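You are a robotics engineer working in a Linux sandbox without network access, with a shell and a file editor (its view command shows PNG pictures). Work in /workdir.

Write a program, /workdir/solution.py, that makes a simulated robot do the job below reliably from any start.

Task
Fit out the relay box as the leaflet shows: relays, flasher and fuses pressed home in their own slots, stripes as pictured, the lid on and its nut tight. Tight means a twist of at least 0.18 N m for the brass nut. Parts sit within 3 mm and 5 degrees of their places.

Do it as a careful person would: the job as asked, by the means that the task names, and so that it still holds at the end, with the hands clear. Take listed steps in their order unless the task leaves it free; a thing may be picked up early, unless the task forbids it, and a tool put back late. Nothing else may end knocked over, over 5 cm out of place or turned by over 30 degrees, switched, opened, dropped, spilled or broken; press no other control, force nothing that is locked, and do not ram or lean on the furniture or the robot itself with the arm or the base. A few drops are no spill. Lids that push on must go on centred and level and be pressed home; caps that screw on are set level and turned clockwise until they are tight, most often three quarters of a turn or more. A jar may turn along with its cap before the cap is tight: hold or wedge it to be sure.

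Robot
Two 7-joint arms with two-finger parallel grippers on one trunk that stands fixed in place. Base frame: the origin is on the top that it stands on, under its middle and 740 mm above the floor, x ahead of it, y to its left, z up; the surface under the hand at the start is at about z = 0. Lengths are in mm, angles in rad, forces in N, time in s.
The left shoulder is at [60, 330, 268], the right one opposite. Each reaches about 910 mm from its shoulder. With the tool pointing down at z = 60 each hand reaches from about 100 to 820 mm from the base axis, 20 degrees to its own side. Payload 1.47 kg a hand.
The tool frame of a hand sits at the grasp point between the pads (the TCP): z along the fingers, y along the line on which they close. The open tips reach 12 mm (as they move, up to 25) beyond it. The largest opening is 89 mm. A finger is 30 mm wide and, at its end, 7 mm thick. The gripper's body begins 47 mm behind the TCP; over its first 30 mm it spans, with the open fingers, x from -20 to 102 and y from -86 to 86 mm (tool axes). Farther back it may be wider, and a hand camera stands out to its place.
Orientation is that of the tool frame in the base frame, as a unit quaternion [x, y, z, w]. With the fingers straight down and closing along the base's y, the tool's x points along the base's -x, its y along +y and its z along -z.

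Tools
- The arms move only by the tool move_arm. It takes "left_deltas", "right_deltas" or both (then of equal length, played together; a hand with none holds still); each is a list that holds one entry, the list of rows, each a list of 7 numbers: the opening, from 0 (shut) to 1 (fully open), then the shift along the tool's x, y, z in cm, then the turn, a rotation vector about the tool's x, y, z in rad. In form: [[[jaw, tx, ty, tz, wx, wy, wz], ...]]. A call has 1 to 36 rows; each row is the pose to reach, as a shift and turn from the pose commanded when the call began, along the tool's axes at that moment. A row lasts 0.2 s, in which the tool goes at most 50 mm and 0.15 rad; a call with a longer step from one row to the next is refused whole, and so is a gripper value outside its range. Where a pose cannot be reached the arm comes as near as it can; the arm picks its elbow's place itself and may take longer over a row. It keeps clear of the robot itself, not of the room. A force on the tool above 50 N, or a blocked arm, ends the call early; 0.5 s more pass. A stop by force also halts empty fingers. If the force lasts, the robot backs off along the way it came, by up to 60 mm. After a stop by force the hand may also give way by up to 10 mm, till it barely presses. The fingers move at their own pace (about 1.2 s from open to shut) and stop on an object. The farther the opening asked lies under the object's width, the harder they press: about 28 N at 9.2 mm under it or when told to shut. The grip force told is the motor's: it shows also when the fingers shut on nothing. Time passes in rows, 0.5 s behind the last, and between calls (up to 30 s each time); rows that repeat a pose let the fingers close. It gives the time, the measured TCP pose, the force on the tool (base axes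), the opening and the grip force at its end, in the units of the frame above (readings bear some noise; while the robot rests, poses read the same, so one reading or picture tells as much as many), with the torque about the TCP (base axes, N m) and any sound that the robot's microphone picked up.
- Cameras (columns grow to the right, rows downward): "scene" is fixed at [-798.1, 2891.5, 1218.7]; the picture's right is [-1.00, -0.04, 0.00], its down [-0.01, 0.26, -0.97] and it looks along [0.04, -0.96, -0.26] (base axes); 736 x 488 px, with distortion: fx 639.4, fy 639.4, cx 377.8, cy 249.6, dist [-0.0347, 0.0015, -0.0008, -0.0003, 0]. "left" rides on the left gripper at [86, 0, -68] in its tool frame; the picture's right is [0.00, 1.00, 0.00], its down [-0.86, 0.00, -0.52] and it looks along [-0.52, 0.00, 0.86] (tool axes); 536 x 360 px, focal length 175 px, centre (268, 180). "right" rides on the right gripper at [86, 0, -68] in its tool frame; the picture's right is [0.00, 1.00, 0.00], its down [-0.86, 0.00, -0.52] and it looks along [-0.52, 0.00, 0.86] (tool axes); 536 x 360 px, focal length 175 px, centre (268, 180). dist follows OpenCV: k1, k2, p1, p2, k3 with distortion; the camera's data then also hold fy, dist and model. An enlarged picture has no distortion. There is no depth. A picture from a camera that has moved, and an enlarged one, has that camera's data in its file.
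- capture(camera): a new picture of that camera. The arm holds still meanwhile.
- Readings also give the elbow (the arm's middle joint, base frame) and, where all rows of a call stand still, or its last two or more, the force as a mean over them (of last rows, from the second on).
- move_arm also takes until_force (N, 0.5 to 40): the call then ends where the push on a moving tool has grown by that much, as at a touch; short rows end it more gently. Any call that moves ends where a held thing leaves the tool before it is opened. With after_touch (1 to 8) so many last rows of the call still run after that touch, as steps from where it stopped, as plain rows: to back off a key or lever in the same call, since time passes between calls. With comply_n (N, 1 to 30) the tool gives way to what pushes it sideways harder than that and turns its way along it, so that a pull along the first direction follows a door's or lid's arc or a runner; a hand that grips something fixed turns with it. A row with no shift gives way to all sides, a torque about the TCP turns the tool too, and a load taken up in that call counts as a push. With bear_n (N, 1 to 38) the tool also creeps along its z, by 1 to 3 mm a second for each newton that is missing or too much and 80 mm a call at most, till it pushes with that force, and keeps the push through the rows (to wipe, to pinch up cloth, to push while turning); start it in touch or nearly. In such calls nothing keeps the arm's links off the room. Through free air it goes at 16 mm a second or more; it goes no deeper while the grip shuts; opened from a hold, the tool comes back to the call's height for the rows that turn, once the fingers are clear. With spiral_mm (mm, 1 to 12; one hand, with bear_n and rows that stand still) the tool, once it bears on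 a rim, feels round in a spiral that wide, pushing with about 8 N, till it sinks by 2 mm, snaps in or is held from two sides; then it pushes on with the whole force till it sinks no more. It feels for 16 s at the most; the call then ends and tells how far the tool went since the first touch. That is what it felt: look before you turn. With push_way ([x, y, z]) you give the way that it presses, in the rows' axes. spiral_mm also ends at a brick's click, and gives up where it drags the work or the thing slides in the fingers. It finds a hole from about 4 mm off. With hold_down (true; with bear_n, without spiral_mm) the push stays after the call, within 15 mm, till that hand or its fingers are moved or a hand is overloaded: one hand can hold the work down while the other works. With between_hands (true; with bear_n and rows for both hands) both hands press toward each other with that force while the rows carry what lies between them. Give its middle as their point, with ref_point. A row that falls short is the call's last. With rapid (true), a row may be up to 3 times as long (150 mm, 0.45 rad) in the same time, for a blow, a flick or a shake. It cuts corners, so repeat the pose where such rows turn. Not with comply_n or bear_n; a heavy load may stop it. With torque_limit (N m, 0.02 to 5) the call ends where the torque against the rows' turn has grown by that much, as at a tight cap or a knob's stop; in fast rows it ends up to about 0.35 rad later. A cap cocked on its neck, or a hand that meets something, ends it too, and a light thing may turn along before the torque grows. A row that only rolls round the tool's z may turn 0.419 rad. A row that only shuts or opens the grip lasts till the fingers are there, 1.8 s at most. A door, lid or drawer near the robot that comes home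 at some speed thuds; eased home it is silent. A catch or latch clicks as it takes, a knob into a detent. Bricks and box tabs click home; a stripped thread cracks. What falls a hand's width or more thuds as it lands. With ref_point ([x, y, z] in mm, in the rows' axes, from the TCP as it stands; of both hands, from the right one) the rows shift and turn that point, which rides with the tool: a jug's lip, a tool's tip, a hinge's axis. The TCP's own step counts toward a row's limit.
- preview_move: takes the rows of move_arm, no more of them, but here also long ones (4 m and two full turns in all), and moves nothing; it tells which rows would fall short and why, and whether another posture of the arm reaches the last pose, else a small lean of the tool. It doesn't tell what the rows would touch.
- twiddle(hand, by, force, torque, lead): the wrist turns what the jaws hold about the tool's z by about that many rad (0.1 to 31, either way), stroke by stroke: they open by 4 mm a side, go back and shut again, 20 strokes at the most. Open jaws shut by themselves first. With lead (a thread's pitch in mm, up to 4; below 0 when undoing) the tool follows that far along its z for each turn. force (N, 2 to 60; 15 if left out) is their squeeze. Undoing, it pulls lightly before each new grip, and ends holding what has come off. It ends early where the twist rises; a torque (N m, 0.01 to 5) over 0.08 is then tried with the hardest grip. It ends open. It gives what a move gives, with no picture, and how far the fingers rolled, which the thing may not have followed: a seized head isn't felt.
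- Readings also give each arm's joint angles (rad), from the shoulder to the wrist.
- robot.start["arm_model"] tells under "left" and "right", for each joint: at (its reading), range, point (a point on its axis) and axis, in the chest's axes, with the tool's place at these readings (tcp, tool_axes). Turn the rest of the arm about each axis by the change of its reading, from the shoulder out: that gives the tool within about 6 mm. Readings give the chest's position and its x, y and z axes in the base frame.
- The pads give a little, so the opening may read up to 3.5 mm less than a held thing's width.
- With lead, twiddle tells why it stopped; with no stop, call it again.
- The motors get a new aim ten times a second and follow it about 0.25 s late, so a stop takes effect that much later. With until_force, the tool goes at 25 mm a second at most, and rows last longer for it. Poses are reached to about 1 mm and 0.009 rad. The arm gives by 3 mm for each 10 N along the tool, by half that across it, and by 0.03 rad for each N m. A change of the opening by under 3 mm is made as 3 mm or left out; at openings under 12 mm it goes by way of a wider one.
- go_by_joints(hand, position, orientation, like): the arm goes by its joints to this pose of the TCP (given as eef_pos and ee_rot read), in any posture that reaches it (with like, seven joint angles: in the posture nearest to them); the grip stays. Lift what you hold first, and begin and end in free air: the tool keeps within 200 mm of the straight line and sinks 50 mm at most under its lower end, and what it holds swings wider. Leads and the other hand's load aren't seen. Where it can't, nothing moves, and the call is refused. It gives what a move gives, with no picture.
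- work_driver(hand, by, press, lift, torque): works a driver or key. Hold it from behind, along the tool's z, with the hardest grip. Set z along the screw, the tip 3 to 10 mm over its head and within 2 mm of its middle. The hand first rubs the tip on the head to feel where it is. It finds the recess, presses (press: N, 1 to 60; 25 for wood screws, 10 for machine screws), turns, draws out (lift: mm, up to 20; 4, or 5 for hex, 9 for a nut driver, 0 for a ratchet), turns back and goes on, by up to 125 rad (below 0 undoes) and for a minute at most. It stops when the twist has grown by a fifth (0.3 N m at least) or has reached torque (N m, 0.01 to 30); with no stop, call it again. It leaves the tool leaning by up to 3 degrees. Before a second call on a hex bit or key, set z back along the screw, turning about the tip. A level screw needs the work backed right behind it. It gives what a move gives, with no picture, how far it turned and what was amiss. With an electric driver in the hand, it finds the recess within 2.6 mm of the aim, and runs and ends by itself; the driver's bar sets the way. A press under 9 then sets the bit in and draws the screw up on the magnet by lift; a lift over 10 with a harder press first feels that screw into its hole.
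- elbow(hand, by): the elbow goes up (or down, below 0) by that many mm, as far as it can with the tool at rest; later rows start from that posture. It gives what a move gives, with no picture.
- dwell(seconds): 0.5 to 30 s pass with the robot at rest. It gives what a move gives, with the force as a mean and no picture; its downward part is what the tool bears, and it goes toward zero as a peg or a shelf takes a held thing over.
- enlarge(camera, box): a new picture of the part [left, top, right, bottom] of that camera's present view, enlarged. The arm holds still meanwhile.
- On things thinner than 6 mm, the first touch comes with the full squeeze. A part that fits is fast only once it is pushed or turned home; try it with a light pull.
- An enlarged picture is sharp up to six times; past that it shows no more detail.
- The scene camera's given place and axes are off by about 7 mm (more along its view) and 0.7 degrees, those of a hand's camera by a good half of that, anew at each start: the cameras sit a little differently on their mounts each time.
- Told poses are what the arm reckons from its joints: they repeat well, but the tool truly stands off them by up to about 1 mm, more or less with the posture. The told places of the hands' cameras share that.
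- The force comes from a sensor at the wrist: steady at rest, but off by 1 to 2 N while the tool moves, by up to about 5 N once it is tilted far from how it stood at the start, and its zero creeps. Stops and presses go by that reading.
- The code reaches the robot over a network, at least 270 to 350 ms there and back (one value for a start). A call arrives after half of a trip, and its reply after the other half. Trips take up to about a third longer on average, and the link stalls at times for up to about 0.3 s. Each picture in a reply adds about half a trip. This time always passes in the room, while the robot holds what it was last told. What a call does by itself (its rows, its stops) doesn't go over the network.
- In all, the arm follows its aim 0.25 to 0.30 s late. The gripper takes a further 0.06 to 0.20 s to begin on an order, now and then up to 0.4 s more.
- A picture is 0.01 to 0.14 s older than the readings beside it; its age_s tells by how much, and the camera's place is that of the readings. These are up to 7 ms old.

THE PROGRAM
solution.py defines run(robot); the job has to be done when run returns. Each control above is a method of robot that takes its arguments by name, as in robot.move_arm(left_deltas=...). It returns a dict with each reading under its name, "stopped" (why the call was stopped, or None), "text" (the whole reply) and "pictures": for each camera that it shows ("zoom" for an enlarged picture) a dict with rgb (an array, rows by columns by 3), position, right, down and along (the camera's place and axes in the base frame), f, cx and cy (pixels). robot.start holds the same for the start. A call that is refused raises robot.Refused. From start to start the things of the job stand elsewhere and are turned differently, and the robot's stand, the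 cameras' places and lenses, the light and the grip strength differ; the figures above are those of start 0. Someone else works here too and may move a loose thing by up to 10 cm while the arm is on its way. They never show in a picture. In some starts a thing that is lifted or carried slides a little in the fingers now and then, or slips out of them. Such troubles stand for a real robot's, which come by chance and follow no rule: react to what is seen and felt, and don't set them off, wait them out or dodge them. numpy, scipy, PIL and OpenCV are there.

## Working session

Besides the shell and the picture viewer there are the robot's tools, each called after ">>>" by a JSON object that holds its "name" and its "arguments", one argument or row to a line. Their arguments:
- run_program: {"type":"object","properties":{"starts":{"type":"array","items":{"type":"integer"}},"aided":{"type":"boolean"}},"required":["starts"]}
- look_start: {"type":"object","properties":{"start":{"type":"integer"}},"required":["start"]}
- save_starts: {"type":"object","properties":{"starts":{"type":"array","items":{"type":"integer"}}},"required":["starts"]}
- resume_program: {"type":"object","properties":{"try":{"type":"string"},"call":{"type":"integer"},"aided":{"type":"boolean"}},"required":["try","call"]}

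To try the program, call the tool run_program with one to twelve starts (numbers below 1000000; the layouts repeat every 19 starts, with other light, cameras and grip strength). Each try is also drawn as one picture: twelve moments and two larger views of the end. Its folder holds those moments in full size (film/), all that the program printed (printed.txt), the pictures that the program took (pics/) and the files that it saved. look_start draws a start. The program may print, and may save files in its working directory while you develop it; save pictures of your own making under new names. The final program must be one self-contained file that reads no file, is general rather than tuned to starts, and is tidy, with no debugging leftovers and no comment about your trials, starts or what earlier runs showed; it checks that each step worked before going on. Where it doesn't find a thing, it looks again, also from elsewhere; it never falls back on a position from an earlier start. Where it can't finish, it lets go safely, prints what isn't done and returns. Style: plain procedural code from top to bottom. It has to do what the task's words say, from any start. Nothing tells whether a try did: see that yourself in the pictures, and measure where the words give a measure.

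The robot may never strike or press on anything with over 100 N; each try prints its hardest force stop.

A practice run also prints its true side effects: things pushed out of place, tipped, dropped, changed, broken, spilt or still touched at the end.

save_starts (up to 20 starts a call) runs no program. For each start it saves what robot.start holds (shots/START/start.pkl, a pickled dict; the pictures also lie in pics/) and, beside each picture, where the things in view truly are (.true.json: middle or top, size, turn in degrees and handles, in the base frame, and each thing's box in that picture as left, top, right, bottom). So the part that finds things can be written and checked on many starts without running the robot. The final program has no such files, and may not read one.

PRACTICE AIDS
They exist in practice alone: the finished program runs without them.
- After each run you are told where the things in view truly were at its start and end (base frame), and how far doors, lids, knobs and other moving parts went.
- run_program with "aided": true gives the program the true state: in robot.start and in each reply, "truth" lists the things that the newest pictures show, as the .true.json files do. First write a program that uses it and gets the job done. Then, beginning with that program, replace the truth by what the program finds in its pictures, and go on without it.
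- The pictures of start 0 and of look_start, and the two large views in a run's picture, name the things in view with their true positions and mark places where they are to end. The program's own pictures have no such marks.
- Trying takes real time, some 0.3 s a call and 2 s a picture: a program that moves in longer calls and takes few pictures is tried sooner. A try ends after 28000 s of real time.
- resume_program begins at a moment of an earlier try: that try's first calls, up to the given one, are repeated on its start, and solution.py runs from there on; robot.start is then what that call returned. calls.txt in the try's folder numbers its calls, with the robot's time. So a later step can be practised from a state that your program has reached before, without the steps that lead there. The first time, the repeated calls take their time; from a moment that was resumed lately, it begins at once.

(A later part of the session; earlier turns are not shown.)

```bash
cd /workdir && cat dev/p4_find.py dev/p5_move.py
```

```text
# ---------------------------------------------------------------- finding parts

def middle(shape, T):
    return apply(T, (0, 0, shape["height"] / 2))


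def place_of(part):
    return middle(part["shape"], part["T"])


def parts_near(point, reach):
    return [part for part in S["loose"] + S["fitted"] if norm((place_of(part) - point)[:2]) < reach
            and abs(place_of(part)[2] - point[2]) < 30]


def forget(*parts):
    S["loose"] = [part for part in S["loose"] if all(part is not gone for gone in parts)]


def hsv_of(view):
    if "hsv" not in view:
        balanced = cv2.GaussianBlur(view["rgb"], (0, 0), 0.8) / S["white"][view["hand"]]
        view["hsv"] = cv2.cvtColor(balanced.astype("f4"), cv2.COLOR_RGB2HSV)
    return view["hsv"]


def paint_match(hsv, kind):
    hue, tolerance, pale, vivid, dark, bright = KINDS[kind][1]
    h, s, v = np.moveaxis(hsv, -1, 0)
    margins = [(tolerance - np.abs(wrapped(h - hue))) / 6,
               (s - pale) / 0.1, (vivid - s) / 0.06, (v - dark) / 0.12, (bright - v) / 0.12]
    return np.clip(np.min(margins, axis=0) + 0.5, 0, 1).astype("f4")


def paint_map(view, kind):
    cache = view.setdefault("paint", {})
    if kind not in cache:
        cache[kind] = paint_match(hsv_of(view), kind)
    return cache[kind]


def paint_share(views, kind, T):
    """How much of the part's body shows its paint, in the view that shows it best."""
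    shape, shares = KINDS[kind][0], [0.0]
    points = apply(T, grid(*[(-0.6, 0, 0.6)] * 3) * (*shape["half"], shape["height"] / 2)
                   + (0, 0, shape["height"] / 2))
    for view in views:
        pixels = project(view, inv(camera(view)), points)
        shown = in_picture(view, pixels) & ~hidden(points, camera(view)[:3, 3], view["hide"])
        if shown.sum() > 8:
            shares.append(sample(paint_map(view, kind), pixels[shown]).mean())
    return max(shares)


def peaks(image, least, radius):
    size = 2 * int(radius) + 1
    return np.argwhere((image > least) & (image == cv2.dilate(image, np.ones((size, size)))))


def patches(view, kind):
    """Places where the view may show a part of this kind."""
    if kind == "lid":
        return handle_places(view)
    radius = 10 * view["f"] / norm(camera(view)[:3, 3] - ground_point(view, BOARD_HEIGHT))
    paint = paint_map(view, kind)
    inner, outer = (cv2.GaussianBlur(paint, (0, 0), k * radius) for k in (0.55, 2.2))
    return [resting_point(view, at[::-1]) for at in peaks(inner - outer, 0.16, radius)]


def handle_places(view):
    """The lid's handle is about as grey as the board, so it is sought by its outline."""
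    T = shift(*ground_point(view, BOARD_HEIGHT + LID["pins"]))
    reach = min(150, 270 * norm((camera(view) - T)[:3, 3]) / view["f"])
    steps = span(reach, 3)
    offsets = grid(steps, steps, [0])
    view = dict(view, hide=[], maps=view.setdefault("maps", {}))
    scores = np.max([sweep([view], LID, T @ turn("z", yaw), offsets, 2.5)
                     for yaw in range(0, 180, 6)], axis=0).reshape(len(steps), -1)
    found = sorted(peaks(scores, 0.25, 8), key=lambda at: -scores[tuple(at)])
    return [middle(LID, T) + (*steps[at], 0) for at in found[:4]]


def ground_point(view, height, pixel=None):
    """Where the ray through a pixel (else through the picture's middle) meets a level plane."""
    pixel = np.array(view["rgb"].shape[1::-1]) / 2 if pixel is None else pixel
    eye = camera(view)
    ray = eye[:3, :3] @ np.r_[(pixel - view["centre"]) / view["f"], 1]
    return eye[:3, 3] + ray * (height - eye[2, 3]) / min(ray[2], -0.05)


def resting_point(view, pixel):
    """Where the middle of a small part is that shows at a pixel, if it rests on something."""
    for height in sorted({B[2, 3] + half[2] for B, half in fixtures()[:-1]}, reverse=True):
        point = ground_point(view, height + 9, pixel)
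        if floor_under(point) > height - 1:
            break
    return point


def corners(blocks):
    return np.concatenate([apply(B, grid(*[(-1, 1)] * 3) * half) for B, half in blocks])


def fixtures():
    """The blocks of all that is fixed, with the stud last."""
    return [TABLE, *placed(S["box"], [BOARD, *RACKS, *HOUSING, *DECK["solid"]])]


def floor_under(point):
    """The height of the highest fixed top under a point."""
    return max(B[2, 3] + half[2] for B, half in fixtures()[:-1]
               if B is TABLE[0] or (np.abs(apply(inv(B), point)) < half)[:2].all())


def about(point, rotation):
    return shift(*point) @ rotation @ shift(*-point)


def level_pose(shape, T):
    """The pose in which the part would rest squarely on what is under it, if T is near one."""
    centre = middle(shape, T)
    up = np.eye(3)[np.abs(T[2, :3]).argmax()]
    if shape["round"] and not up[2]:
        up = unit(T[2, :3] * (1, 1, 0))
    up = T[:3, :3] @ up * np.sign(T[2, :3] @ up)
    T = about(centre, pose(spin(np.cross(up, (0, 0, 1))))) @ T
    lifts = [floor_under(centre + (dx, dy, 0)) - corners(placed(T, shape[body]))[:, 2].min()
             for body in ("solid", "blocks") for dx, dy in grid((-4, 0, 4), (-4, 0, 4))]
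    lift = min(lifts, key=abs)
    return shift(z=lift) @ T if abs(lift) < 6 and up[2] > 0.975 else None


def fit_part(views, kind, T):
    """Fits a part's pose, squarely at rest where the pictures allow that."""
    shape = KINDS[kind][0]
    T, score = refine(views, shape, T, (4, 4, 4, 10, 10, 10))
    level = level_pose(shape, T)
    if level is not None:
        level, level_score = refine(views, shape, level, (4, 4, 0.1, 0.02, 0.02, 10))
        if level_score > 0.87 * score:
            T, score = level, max(score, level_score) + 0.03
    sunk = floor_under(middle(shape, T)) - middle(shape, T)[2]
    paint = paint_share(views, kind, T)
    merit = score * min(1, 0.4 + paint) * (1 if sunk < 0 else 0.8)
    return {"kind": kind, "shape": shape, "T": T, "merit": merit, "views": views}


def rough_poses(view, kind, point, reach, rests=None):
    """The likeliest ways for a part to lie near a point, as one view has them."""
    shape, guesses = KINDS[kind][0], []
    offsets = grid(span(reach, 1.5), span(reach, 1.5), [0])
    paint = cv2.blur(paint_map(view, kind), (9, 9))
    painted = 0.7 + 0.3 * sample(paint, project(view, inv(camera(view)), point + offsets))
    view = dict(view, hide=[], maps=view.setdefault("maps", {}))
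    for rest, period in shape["rests"][:rests]:
        turned = []
        for yaw in range(0, period, 5 if shape is LID else 10):
            T = shift(*point) @ turn("z", yaw) @ rest @ shift(z=-shape["height"] / 2)
            scores = sweep([view], shape, T, offsets, 1.2) * painted
            turned.append((scores.max(), shift(*offsets[scores.argmax()]) @ T))
        guesses += sorted(turned, key=lambda guess: -guess[0])[:2]
    return sorted(guesses, key=lambda guess: -guess[0])


def sightings(view, kind, thorough):
    """The parts of a kind that one view may show; unless thorough, plugs are taken to stand."""
    rests = None if thorough or kind.endswith(("fuse", "nut")) else 1
    for point in patches(view, kind):
        x, y, _ = apply(inv(S["box"]), point)
        on_box = abs(x) < 68 and abs(y) < 115
        behind = apply(inv(S["leaflet"]), point)
        if (behind[0] > 0 and abs(behind[1]) < 215 or parts_near(point, 12)
                or not thorough and (on_box or abs(y) > 410)):
            continue
        rough = rough_poses(view, kind, point, 6, rests)
        if rough[0][0] > 0.3:
            part = max((fit_part([view], kind, T) for T in best(rough, 3)),
                       key=lambda part: part["merit"])
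            if part["merit"] > 0.42:
                yield part


def locate(views, kind, point):
    """Finds a part, lying or leaning in any way, that the first view shows near a point."""
    shape, fits = KINDS[kind][0], []
    rough = best(rough_poses(views[0], kind, point, 9), 10)
    ray = unit(point - camera(views[0])[:3, 3])
    offsets = (span(30, 1.5)[:, None, None] * ray
               + grid(span(1.5, 1.5), span(1.5, 1.5), [0])).reshape(-1, 3)
    for angle in (0, 18):
        leans = [turn("z", way) @ turn("x", angle) @ turn("z", -way)
                 for way in range(0, 360 if angle else 1, 45)]
        guesses = [slid(views, shape, about(middle(shape, T), lean) @ T, offsets)
                   for T in rough for lean in leans]
        fits += [fit_part(views, kind, T) for T in best(guesses, 5)]
        found = max(fits, key=lambda part: part["merit"])
        if found["merit"] > 0.8:
            break
    return found


def find_leaflet(views):
    offsets = grid(span(60, 4), span(160, 4), [0]) @ S["box"][:3, :3].T
    guesses = [slid(views, LEAFLET, S["box"] @ shift(150, 0, -DECK_HEIGHT) @ turn("z", yaw),
                    offsets, 3) for yaw in span(9, 1.5)]
    return refine(views, LEAFLET, best(guesses, 1)[0], (5, 5, 1, 0.1, 1, 2), reaches=(4, 3, 2))


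# ---------------------------------------------------------------- room to move

FULL_OPENING = 88.9
PALM = [block((-36, 36), (-52, 52), (-150, -46)), block((72, 112), (-13, 13), (-102, -65)),
        block((36, 72), (-13, 13), (-125, -80)), block((-58, -30), (-18, 18), (-125, -80)),
        block((-60, 60), (-60, 60), (-330, -150))]


def tip_depth(opening):
    """How far the finger tips reach beyond the TCP."""
    return np.sqrt(54.7 ** 2 - (opening / 2 - 9.45) ** 2) - 30


def gripper(opening):
    """The hand's blocks in its tool frame; the fingers thicken in steps toward the palm."""
    steps = ((15, 7, 0), (10, 13.5, 9.5), (14, 26, 41), (14, 38, 48), (14, 50, 55))
    return [block((-half, half), (side * opening / 2, side * (opening / 2 + thick)),
                  (-47, tip_depth(opening) - back))
            for half, thick, back in steps for side in (-1, 1)] + PALM


def clearance(blocks, poses, around):
    """For each pose, the blocks' least gap to those around, or a bit less; below 0 they overlap."""
    if len(poses) > 100:
        return np.concatenate([clearance(blocks, poses[k:k + 100], around)
                               for k in range(0, len(poses), 100)])
    (A, a), (B, b) = stacked(blocks), stacked(around)
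    A, a = (np.array(poses)[:, None] @ A).reshape(-1, 4, 4), np.tile(a, (len(poses), 1))
    centres = (A[None, :, :3, 3] - B[:, None, :3, 3]) @ B[:, :3, :3]
    gaps = norm((np.abs(centres) - b[:, None]).clip(0), axis=2).T - norm(a, axis=1)[:, None]
    i, j = np.nonzero(gaps < 16)
    R = B[j, :3, :3].swapaxes(1, 2) @ A[i, :3, :3]
    t = (B[j, None, :3, 3] - A[i, None, :3, 3]) @ A[i, :3, :3]
    own = np.broadcast_to(np.eye(3), R.shape)
    crossed = np.cross(own[:, :, None], R[:, None]).reshape(-1, 9, 3)
    axes = unit(np.concatenate([own, R, crossed + (1e-5, 0, 0)], axis=1))
    apart = (np.abs(axes @ t.swapaxes(1, 2)) - np.abs(axes) @ a[i, :, None]
             - np.abs(axes @ R.swapaxes(1, 2)) @ b[j, :, None])
    gaps[i, j] = apart.max(axis=(1, 2), initial=-99)
    return gaps.reshape(len(poses), -1).min(1)


def hand_blocks(hand, opening=None):
    """The blocks of a hand and of what it holds, in its tool frame."""
    held = S["held"][hand]
    if held:
        return gripper(held["width"]) + placed(inv(held["grip"]), held["shape"]["blocks"])
    return gripper(S["opening"][hand] if opening is None else opening)


def robot_blocks(hand):
    """What the hand must keep clear of on the robot itself."""
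    return PEDESTALS + placed(tcp(other(hand)), hand_blocks(other(hand)))


def obstacles(but=None):
    """The blocks of everything on the table."""
    blocks = fixtures() + placed(S["box"], CLUTTER) + placed(S["leaflet"], LEAFLET["blocks"])
    for part in S["loose"] + S["fitted"]:
        if part is not but:
            blocks += placed(part["T"], part["shape"]["blocks"])
    return blocks


def wrist_roll(hand, T):
    """Roughly how far the wrist is rolled from the middle of its range (degrees)."""
    x, y = T[:2, 3] - S["arms"][hand]["point"][0][:2]
    return wrapped(heading(T) - np.degrees(np.arctan2(y, x)))


def wrist_end(hand, path):
    """Roughly how far from its middle the last joint is at the end of a path (degrees)."""
    rolls = [wrist_roll(hand, T) for T in (S["aim"][hand], *path)]
    return abs(np.degrees(S["reading"][hand + "_joint angles"][6])
               + wrapped(np.diff(rolls)).sum() * S["arms"][hand]["axis"][6][2])


def effort(hand, *poses):
    """A cost for rolling the wrist from pose to pose, and for coming near the arm's limits."""
    rolls = np.array([wrist_roll(hand, T) for T in (S["aim"][hand], *poses)])
    wrists = np.array([apply(T, (0, 0, -269)) for T in poses]) - S["reading"]["chest position"]
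    stretch, apart = (norm(wrists - S["arms"][each]["point"][0], axis=1)
                      for each in (hand, other(hand)))
    return (np.abs(np.diff(rolls)).sum() / 600 + (np.abs(rolls[1:]) - 140).clip(0).sum() / 60
            + (np.abs(stretch - 460) - 250).clip(0).sum() / 8 + (210 - apart).clip(0).sum() / 25
            + (190 - norm(wrists[:, :2], axis=1)).clip(0).sum() / 50)


# ---------------------------------------------------------------- moving

DETOURS = [(0, 0), (140, 0), (190, 0), (140, 90), (230, 90), (290, 0), (190, 200), (330, 130)]


def call(control, **arguments):
    try:
        reply = getattr(S["robot"], control)(**arguments)
    except S["robot"].Refused as refusal:
        raise Trouble("the robot refused a call (%s)" % refusal)
    S["snaps"] += "snap" in reply["text"].partition("heard:")[2]
    if "left_eef_pos" in reply:
        S["reading"] = reply
    return reply


def tcp(hand):
    reading = S["reading"]
    return pose(Rotation.from_quat(reading[hand + "_ee_rot"]).as_matrix(),
                reading[hand + "_eef_pos"])


def width(hand):
    return S["reading"][hand + "_grip_width"]


def force(hand):
    return np.array(S["reading"][hand + "_force"])


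def side_of(hand):
    return 1 - 2 * HANDS.index(hand)


def other(hand):
    return HANDS[1 - HANDS.index(hand)]


def line(A, B, laps=0, step=45, bow=0):
    """Poses from A to B; laps adds full rolls about the tool's z, and bow a swerve ahead."""
    z = A[:3, :3].T @ B[:3, 2]
    swing = unit(np.cross((0, 0, 1), z)) * np.arccos(np.clip(z[2], -1, 1))
    roll = rotvec(spin(-swing) @ A[:3, :3].T @ B[:3, :3])[2] + 2 * np.pi * laps
    way = (B - A)[:3, 3]
    count = int(max((norm(way) + 4 * bow) / step, (norm(swing) + abs(roll)) / 0.145)) + 1
    return [pose(A[:3, :3] @ spin(swing * t) @ spin((0, 0, roll * t)),
                 A[:3, 3] + way * t + (4 * bow * t * (1 - t), 0, 0))
            for t in np.arange(1, count + 1) / count]


def rows_for(hand, path):
    steps = [inv(S["aim"][hand]) @ T for T in path]
    jaw = min(1, S["opening"][hand] / FULL_OPENING)
    return {hand + "_deltas": [[[float(v) for v in (jaw, *D[:3, 3] / 10, *rotvec(D))]
                                for D in steps]]}


def play(hand, path, opening=None, **options):
    """Takes the tool through the poses; tells whether it went unhindered."""
    if opening is not None and not S["held"][hand]:
        S["opening"][hand] = opening
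    for k in range(0, len(path), 21):
        piece = path[k:k + 21]
        stopped = call("move_arm", **rows_for(hand, piece), **options)["stopped"]
        miss = inv(piece[-1]) @ tcp(hand)
        miss = np.r_[miss[:3, 3], rotvec(miss)]
        close = not stopped and norm(miss[:3]) < 1.3 and norm(miss[3:]) < 0.012
        S["aim"][hand] = piece[-1] @ small(0.3 * miss) if close else tcp(hand)
        check_hold(hand)
        if stopped:
            return False
    return True


def leave(part, T):
    """Notes about where a part has been left; it is the first of its kind to be sought."""
    S["loose"].append(dict(part, T=T, merit=2, views=[]))


def check_hold(hand):
    held = S["held"][hand]
    if held and width(hand) < held["width"] - 6:
        S["held"][hand], T = None, tcp(hand) @ inv(held["grip"])
        centre = middle(held["shape"], T)
        leave(held, shift(z=floor_under(centre) + 9 - centre[2]) @ T)
        raise Trouble("the %s slipped out of the fingers" % held["kind"])


def move(hand, T, opening=None, step=45, **options):
    return play(hand, line(S["aim"][hand], T, step=step), opening, **options)


def advance(hand, distance, opening=None, step=45, **options):
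    """Moves the tool along its own axis."""
    return move(hand, S["aim"][hand] @ shift(z=distance), opening, step, **options)


def set_jaws(hand, opening):
    play(hand, [S["aim"][hand]], opening)
    return width(hand)


def shortfall(hand, path):
    """Why the arm could not follow the path, if it could not."""
    reply = call("preview_move", **rows_for(hand, path[::-1 - len(path) // 34][::-1]))
    return None if "every row is in reach" in reply else reply["text"]


def route(hand, T, opening=None, then=()):
    """A free way to T, if there is one and the hand can go on from there through then; else None.

    It rises straight up, crosses above all loose things, if need be in a bow away from the
    trunk, and comes straight down.
    """
    A, blocks, robot = S["aim"][hand], hand_blocks(hand, opening), robot_blocks(hand)
    onward = [P for ends in zip([T, *then], then) for P in line(*ends)]
    room = min(8, clearance(blocks, [A], robot)[0] - 1)
    if (clearance(blocks, [T], obstacles())[0] < 1
            or clearance(blocks, [T] + onward, robot).min() <= room):
        return None
    around = obstacles() + [block((-2000, 2000), (-2000, 2000), (0, 70))]
    ends = {laps: wrist_end(hand, line(A, T, laps)) for laps in (0, 1, -1)}
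    for laps in sorted((laps for laps in ends if ends[laps] < 260), key=ends.get):
        faults = []
        for height, bow in DETOURS:
            up, over = (shift(z=max(0, height - P[2, 3])) @ P for P in (A, T))
            rise = line(A, up) + [up] if up[2, 3] > A[2, 3] else []
            fall = [over] + line(over, T) if over[2, 3] > T[2, 3] else []
            path = rise + line(up, over, laps, bow=bow) + fall
            crossing = [up] + line(up, over, laps, 20, bow)
            if (clearance(blocks, crossing, around).min() > 15
                    and clearance(blocks, path + crossing, robot).min() > room):
                faults.append(shortfall(hand, path + onward))
                if not faults[-1]:
                    return path
                if len(faults) == 4 or "7 at its end" in faults[-1]:
                    break
    return None


def follow(hand, path, opening=None):
    if not play(hand, path, opening) or norm((tcp(hand) - path[-1])[:3, 3]) > 4:
        raise Trouble("the %s hand did not get where it was sent" % hand)


def travel(hand, goals, opening=None):
    """Goes to the first of the poses to which there is a way; tells whether there was one."""
    for T in goals:
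        path = route(hand, T, opening)
        if path:
            follow(hand, path, opening)
            return True
    return False


def park(hand):
    """Takes the hand up and out to its own side, from where its camera watches the box."""
    side = side_of(hand)
    goals = [down((330, side * y, z), -side * yaw, -25)
             for y, z, yaw in ((500, 400, 90), (540, 370, 115), (520, 330, 65))]
    if all(norm((T - tcp(hand))[:3, 3]) > 5 for T in goals):
        if not travel(hand, goals, FULL_OPENING):
            raise Trouble("the %s hand has no way out" % hand)
```

```bash
cd /workdir && cat dev/p6_look.py dev/p7_plan.py
```

```text
# ---------------------------------------------------------------- looking

# Where a hand surveys its own half of the table from: place beside the box, yaw and pitch.
STATIONS = [((55, 230, 370), 25, 17), ((-40, 290, 300), 90, 15), ((-110, 170, 300), 170, 15),
            ((20, 120, 260), 45, 25)]


def look(hand, point, half):
    """An enlarged picture that shows at least half mm to each side of the point."""
    lens = S["lens"][hand]
    M = inv(tcp(hand) @ lens["mount"] @ S["mount_error"][hand])
    whole = np.array(lens["rgb"].shape[1::-1])
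    size = whole * np.clip(lens["f"] * half / apply(M, point)[2] / whole[1], 1 / 12, 1 / 2)
    centre = np.clip(project(lens, M, point), size, whole - size)
    box = [int(round(v)) for v in (*centre - size, *centre + size)]
    view = make_view(call("enlarge", camera=hand, box=box)["pictures"]["zoom"], hand)
    for each in HANDS:
        view["hide"] += placed(tcp(each), gripper(width(each))[:-4])
    if hand in S["boxes"]:
        view["hide"] += fixtures()
    for part in S["fitted"]:
        view["hide"] += placed(part["T"], part["shape"]["solid"])
    return view


def find_box():
    """Seeks the deck, turned any way, in front of the robot."""
    centre = shift(330, 0, DECK_HEIGHT)
    for half in (190, 320):
        for hand in HANDS:
            view = look(hand, centre[:3, 3], half)
            T, score = max((match_deck(view, centre @ turn("z", yaw), half, 2.0)
                            for yaw in range(0, 360, 4)), key=lambda match: match[1])
            if score > 0.35:
                return T
    raise Trouble("the box is not in sight")


def calibrate_camera(hand):
    side, centre, views = side_of(hand), S["box"][:3, 3], []
    park(other(hand))
    for place, yaw, pitch in (((20, 0, 150), 0, 0), ((0, 40 * side, 190), 80, 0),
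                              ((-50, 0, 170), 160, 10), ((40, 170 * side, 310), 45, 15)):
        if travel(hand, [down(centre + place, side * (yaw + more), pitch) for more in (0, 25)]):
            views.append(look(hand, centre, 95))
    S["box"] = S["boxes"][hand] = calibrate(hand, views, S["box"])


def begin(robot):
    """Finds the box and the leaflet, calibrates the cameras and surveys the table."""
    S.update(robot=robot, reading=robot.start, arms=robot.start["arm_model"], aim={}, opening={},
             lens={}, white={}, boxes={}, mount_error={}, held={}, loose=[], hints=[], fitted=[],
             missed=[], used=[], snaps=0)
    for hand in HANDS:
        lens = make_view(robot.start["pictures"][hand], hand)
        S["lens"][hand] = dict(lens, mount=inv(tcp(hand)) @ lens["told"])
        S["aim"][hand], S["opening"][hand] = tcp(hand), width(hand)
        S["mount_error"][hand], S["held"][hand] = np.eye(4), None
    for hand in HANDS:
        move(hand, down((380, 270 * side_of(hand), 380), 25 * side_of(hand), 15))
    S["box"] = find_box()
    S["leaflet"] = S["box"] @ shift(110, 0, -DECK_HEIGHT)
    wide = [look(hand, S["box"][:3, 3], 999) for hand in HANDS]
    for hand in HANDS[::-1]:
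        calibrate_camera(hand)
    leaflet, score = find_leaflet(wide)
    if score > 0.3:
        S["leaflet"] = leaflet
    for hand in HANDS:
        survey(hand, STATIONS[0], KINDS)


def survey(hand, station, kinds):
    """Notes the parts that show on the hand's half of the table, and hints of others."""
    (x, y, z), yaw, pitch = station
    side, centre = side_of(hand), S["box"][:3, 3] * (1, 1, 0)
    park(other(hand))
    goals = [down(centre + (x, side * y, z), side * (yaw + more), pitch) for more in (0, 30)]
    if not travel(hand, goals, FULL_OPENING):
        return
    tiles = [(x, y, 125) for x in (-135, 35) for y in (95, 305)]
    if station is not STATIONS[0]:
        tiles += [(-50, 520, 220), (-220, 200, 220)]
    views = [look(hand, centre + (x, side * y, BOARD_HEIGHT), half) for x, y, half in tiles]
    seen = [part for view in views for kind in kinds
            for part in sightings(view, kind, station is not STATIONS[0])]
    for part in sorted(seen, key=lambda part: -part["merit"]):
        if part["merit"] > 0.6 and not parts_near(place_of(part), 14):
            S["loose"].append(part)
        elif not any(kind == part["kind"] and norm(point - place_of(part)) < 30
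                     for kind, point in S["hints"]) and not parts_near(place_of(part), 14):
            S["hints"].append((part["kind"], place_of(part)))


def close_views(point):
    """Two views of a point, from straight above and aslant."""
    pairs = [(cost, down(point + (0, 0, 152), yaw) @ shift(-75), aside)
             for cost, aside in ((0, shift(85)), (0.4, shift(10, 85)), (0.4, shift(10, -85)))
             for yaw in range(0, 360, 30)]
    for hand in hands_for(point):
        park(other(hand))
        pairs.sort(key=lambda pair: pair[0] + effort(hand, pair[1], pair[1] @ pair[2]))
        for _, first, aside in pairs[:24]:
            second = first @ aside
            room = clearance(gripper(60), line(first, second), obstacles())
            path = room.min() > 10 and route(hand, first, 60, then=[second])
            if path:
                follow(hand, path, 60)
                view = look(hand, point, 72)
                follow(hand, line(first, second))
                return [view, look(hand, point, 72)]
    return None


def hands_for(point):
    return HANDS if point[1] > S["box"][1, 3] - 40 else HANDS[::-1]


def examine(kind, point):
    """Measures a part of this kind near the point, if there is one, and what lies beside it."""
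    views = close_views(point)
    stale = [part for part in S["loose"] if norm((place_of(part) - point)[:2]) < 55
             and (part["kind"] == kind or views and part["shape"] is not LID)]
    forget(*stale)
    if not views:
        return None
    others = {part["kind"] for part in stale} | {name for name in KINDS if "fuse" in name} | {"nut"}
    found = []
    for name in [kind, *sorted(others - {kind})]:
        tried = []
        for pair in (views, views[::-1]):
            for place in sorted(patches(pair[0], name), key=lambda place: norm(place - point))[:4]:
                if (norm((place - point)[:2]) < 75 and not parts_near(place, 14)
                        and all(norm(place - before) > 14 for before in tried)):
                    tried.append(place)
                    part = locate(pair, name, place)
                    if part["merit"] > 0.55 and not parts_near(place_of(part), 12):
                        S["loose"].append(part)
                        found += [part] * (name == kind)
    return min(found, key=lambda part: norm(place_of(part) - point), default=None)


def find(kind):
    """A loose part of this kind, freshly measured; the table is searched again if need be."""
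    searches = [(hand, station) for station in STATIONS[1:] + STATIONS[:1] for hand in HANDS]
    point = S["box"][:3, 3]
    while True:
        known = [part for part in S["loose"] if part["kind"] == kind]
        hints = [k for k, hint in enumerate(S["hints"]) if hint[0] == kind]
        if known or hints:
            point = (place_of(max(known, key=lambda part: part["merit"])) if known
                     else S["hints"].pop(hints[0])[1])
            part = examine(kind, point)
            if part and norm((place_of(part) - point)[:2]) > 25:
                part = examine(kind, place_of(part))
            if part:
                return part
        elif searches:
            first = len(searches) % 2 == 0 and hands_for(point)[0] == "right"
            survey(*searches.pop(int(first)), [kind])
        else:
            raise Trouble("the %s is nowhere to be seen" % kind)


# ---------------------------------------------------------------- choosing grips
# A grip is the tool's pose in the part's frame.  Choices are weighed by costs.

GAPS = (2.5, 4.5)


def tightness(room):
    return 5 * np.exp(-np.maximum(room, -5) / 1.2)


def hold_at(shape, yaw, bite, opening):
    return shift(z=shape["height"] - bite + tip_depth(opening)) @ down((0, 0, 0), yaw)


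def holds(shape):
    """The grips in which a part can be fitted: cost, grip and width."""
    for less in (0, 2.5):
        for yaw in shape["holds"]:
            across = 2 * shape["half"][(yaw // 90 + 1) % 2]
            yield 0.2 * less, hold_at(shape, yaw, shape["bite"] - less, across), across


def seatings(hand, shape, grip, across, seat):
    """The turns of its seat into which a part so held can go, each after its cost."""
    seats = [seat @ turn("z", twin) for twin in shape["twins"]]
    tools = [S["box"] @ T @ grip for T in seats]
    room = clearance(gripper(across + 5), tools, obstacles())
    return sorted(((0.3 * tightness(gap) + effort(hand, tool), T)
                   for gap, tool, T in zip(room, tools, seats)), key=lambda way: way[0])


def laid(shape, grip, rest):
    """The part at rest on z = 0, or tipped a little if that spares the tool a steep lean."""
    tool = rest @ grip
    tip = np.radians(np.clip(lean(tool) - 42, 0, 27))
    T = pose(spin(unit(np.cross(tool[:3, 2], (0, 0, -1))) * tip)) @ rest
    return shift(z=-corners(placed(T, shape["blocks"]))[:, 2].min()) @ T


def pick_costs(part, grips, blocks):
    """Fingers may come nearer to what the part lies on than to what stands beside it."""
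    tools = part["T"] @ grips
    room = np.minimum(clearance(blocks, shift(z=2.3) @ tools, obstacles(but=part)),
                      clearance(blocks, grips, part["shape"]["blocks"]))
    costs = tightness(room) + (lean(tools[0]) / 40) ** 2
    for missed in S["missed"]:
        costs += 2.5 * ((norm(tools[:, :3, 3] - missed[:3, 3], axis=1) < 10)
                        & (np.abs(tools[:, :3, 1] @ missed[:3, 1]) > 0.9))
    return costs


def onward_costs(shape, grips, across):
    """The costs of passing a part so held to the other hand, and of setting it down."""
    fingers = gripper(across)[:-4]
    passing = np.min([1 + cost + tightness(clearance(fingers, grips,
                                                     placed(hold, gripper(wide + 15)[:-4])))
                      for cost, hold, wide in holds(shape) if hold[1, 0] < 0.01], axis=0)
    laying = np.full(len(grips), 99.0)
    for rest in shape["layings"]:
        tools = laid(shape, grips[0], rest) @ grips
        if lean(tools[0]) < 53:
            room = clearance(fingers, shift(z=2.3) @ tools, [TABLE])
            laying = np.minimum(laying, 2.5 + tightness(room) + (lean(tools[0]) / 80) ** 2)
    return passing, laying


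def other_grips(part):
    """The best grip for each pinch and slant: cost, grip, width, gap and what follows it."""
    for pinch in part["shape"]["pinches"]:
        for slant in range(0, 360, 15):
            D, across = pinch["T"] @ turn("y", slant), pinch["width"]
            if lean(part["T"] @ D) > 48:
                continue
            x, _, z = (pinch["spots"] @ turn("y", slant)[:3, :3]).T
            places = grid(span(24, 2), z.min() + pinch["cover"] + np.arange(0, 9, 0.75))
            spare = np.minimum(15 - np.abs(x - places[:, :1]), places[:, 1:] - z).max(1)
            spare -= pinch["cover"] - 1e-6
            grips = np.array([D @ shift(u, 0, depth - tip_depth(across)) for u, depth in places])
            keep = (spare >= 0) & (clearance(gripper(across)[:2], part["T"] @ grips,
                                             fixtures()[:2]) > -0.5)
            if not keep.any():
                continue
            grips, spare = grips[keep], spare[keep]
            picking = np.array([pick_costs(part, grips, gripper(across + 2 * gap)[:-4])
                                for gap in GAPS])
            keep = picking.min(0) < 11
            if not keep.any():
                continue
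            grips, spare, picking = grips[keep], spare[keep], picking[:, keep]
            onward = np.array(onward_costs(part["shape"], grips, across))
            costs = picking.min(0) + onward.min(0) + 0.6 * np.exp(-spare / 2)
            k = costs.argmin()
            for flip in (0, 180):
                yield (costs[k] - picking[:, k].min(), grips[k] @ turn("z", flip), across,
                       GAPS[picking[:, k].argmin()], ("pass", "lay")[onward[:, k].argmin()])


def weighed(part, seat, grips):
    """Plans to pick the part up in these grips, with either hand, the best first."""
    plans = []
    for cost, grip, across, gap, then in grips:
        tool = part["T"] @ grip
        cost += pick_costs(part, grip[None], gripper(across + 2 * gap))[0]
        for rank, hand in enumerate(hands_for(tool[:3, 3])):
            total = cost + 1.2 * rank + effort(hand, tool)
            if then == "fit":
                total += seatings(hand, part["shape"], grip, across, seat)[0][0]
            plans.append({"cost": total, "hand": hand, "grip": grip, "width": across, "gap": gap,
                          "then": then})
    return sorted(plans, key=lambda plan: plan["cost"])


def pick_plans(part, seat):
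    """Plans to pick a part up; those in which it can be fitted at once come first, if good."""
    direct = weighed(part, seat, [(cost, grip, across, gap, "fit")
                                  for cost, grip, across in holds(part["shape"]) for gap in GAPS
                                  if lean(part["T"] @ grip) < 58])
    yield from (plan for plan in direct[:8] if plan["cost"] < 2.5)
    yield from sorted(direct + weighed(part, seat, other_grips(part)),
                      key=lambda plan: plan["cost"])[:60]


def easiest(part, seat):
    """The part itself or, if it is hemmed in, a neighbour that is better moved away first."""
    def cost(part):
        return next(pick_plans(part, seat), {"cost": 99})["cost"]

    if cost(part) < 6.5:
        return part
    near = [each for each in S["loose"] if norm(place_of(each) - place_of(part)) < 55]
    return min(near, key=lambda each: cost(each) + 2.5 * (each is not part))


def meetings(giver, grip, hold):
    """Poses for a part to change hands in, with each tool leaning in from its own side."""
    half = np.arccos(np.clip(grip[:3, 2] @ hold[:3, 2], -1, 1)) / 2
    across = np.sin(half) * side_of(giver)
    R = Rotation.align_vectors([(0, -across, -np.cos(half)), (0, across, -np.cos(half)), (0, 0, 1)],
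                               [grip[:3, 2], hold[:3, 2], grip[:3, 0]], [1, 1, 0.01])[0]
    x, y = max(S["box"][0, 3] - 110, 215), S["box"][1, 3]
    for cost, place in ((0, (x, y, 150)), (0.6, (x + 50, y, 210))):
        for yaw in span(40, 20):
            yield cost + abs(yaw) / 100, shift(*place) @ turn("z", yaw) @ pose(R.as_matrix())
```

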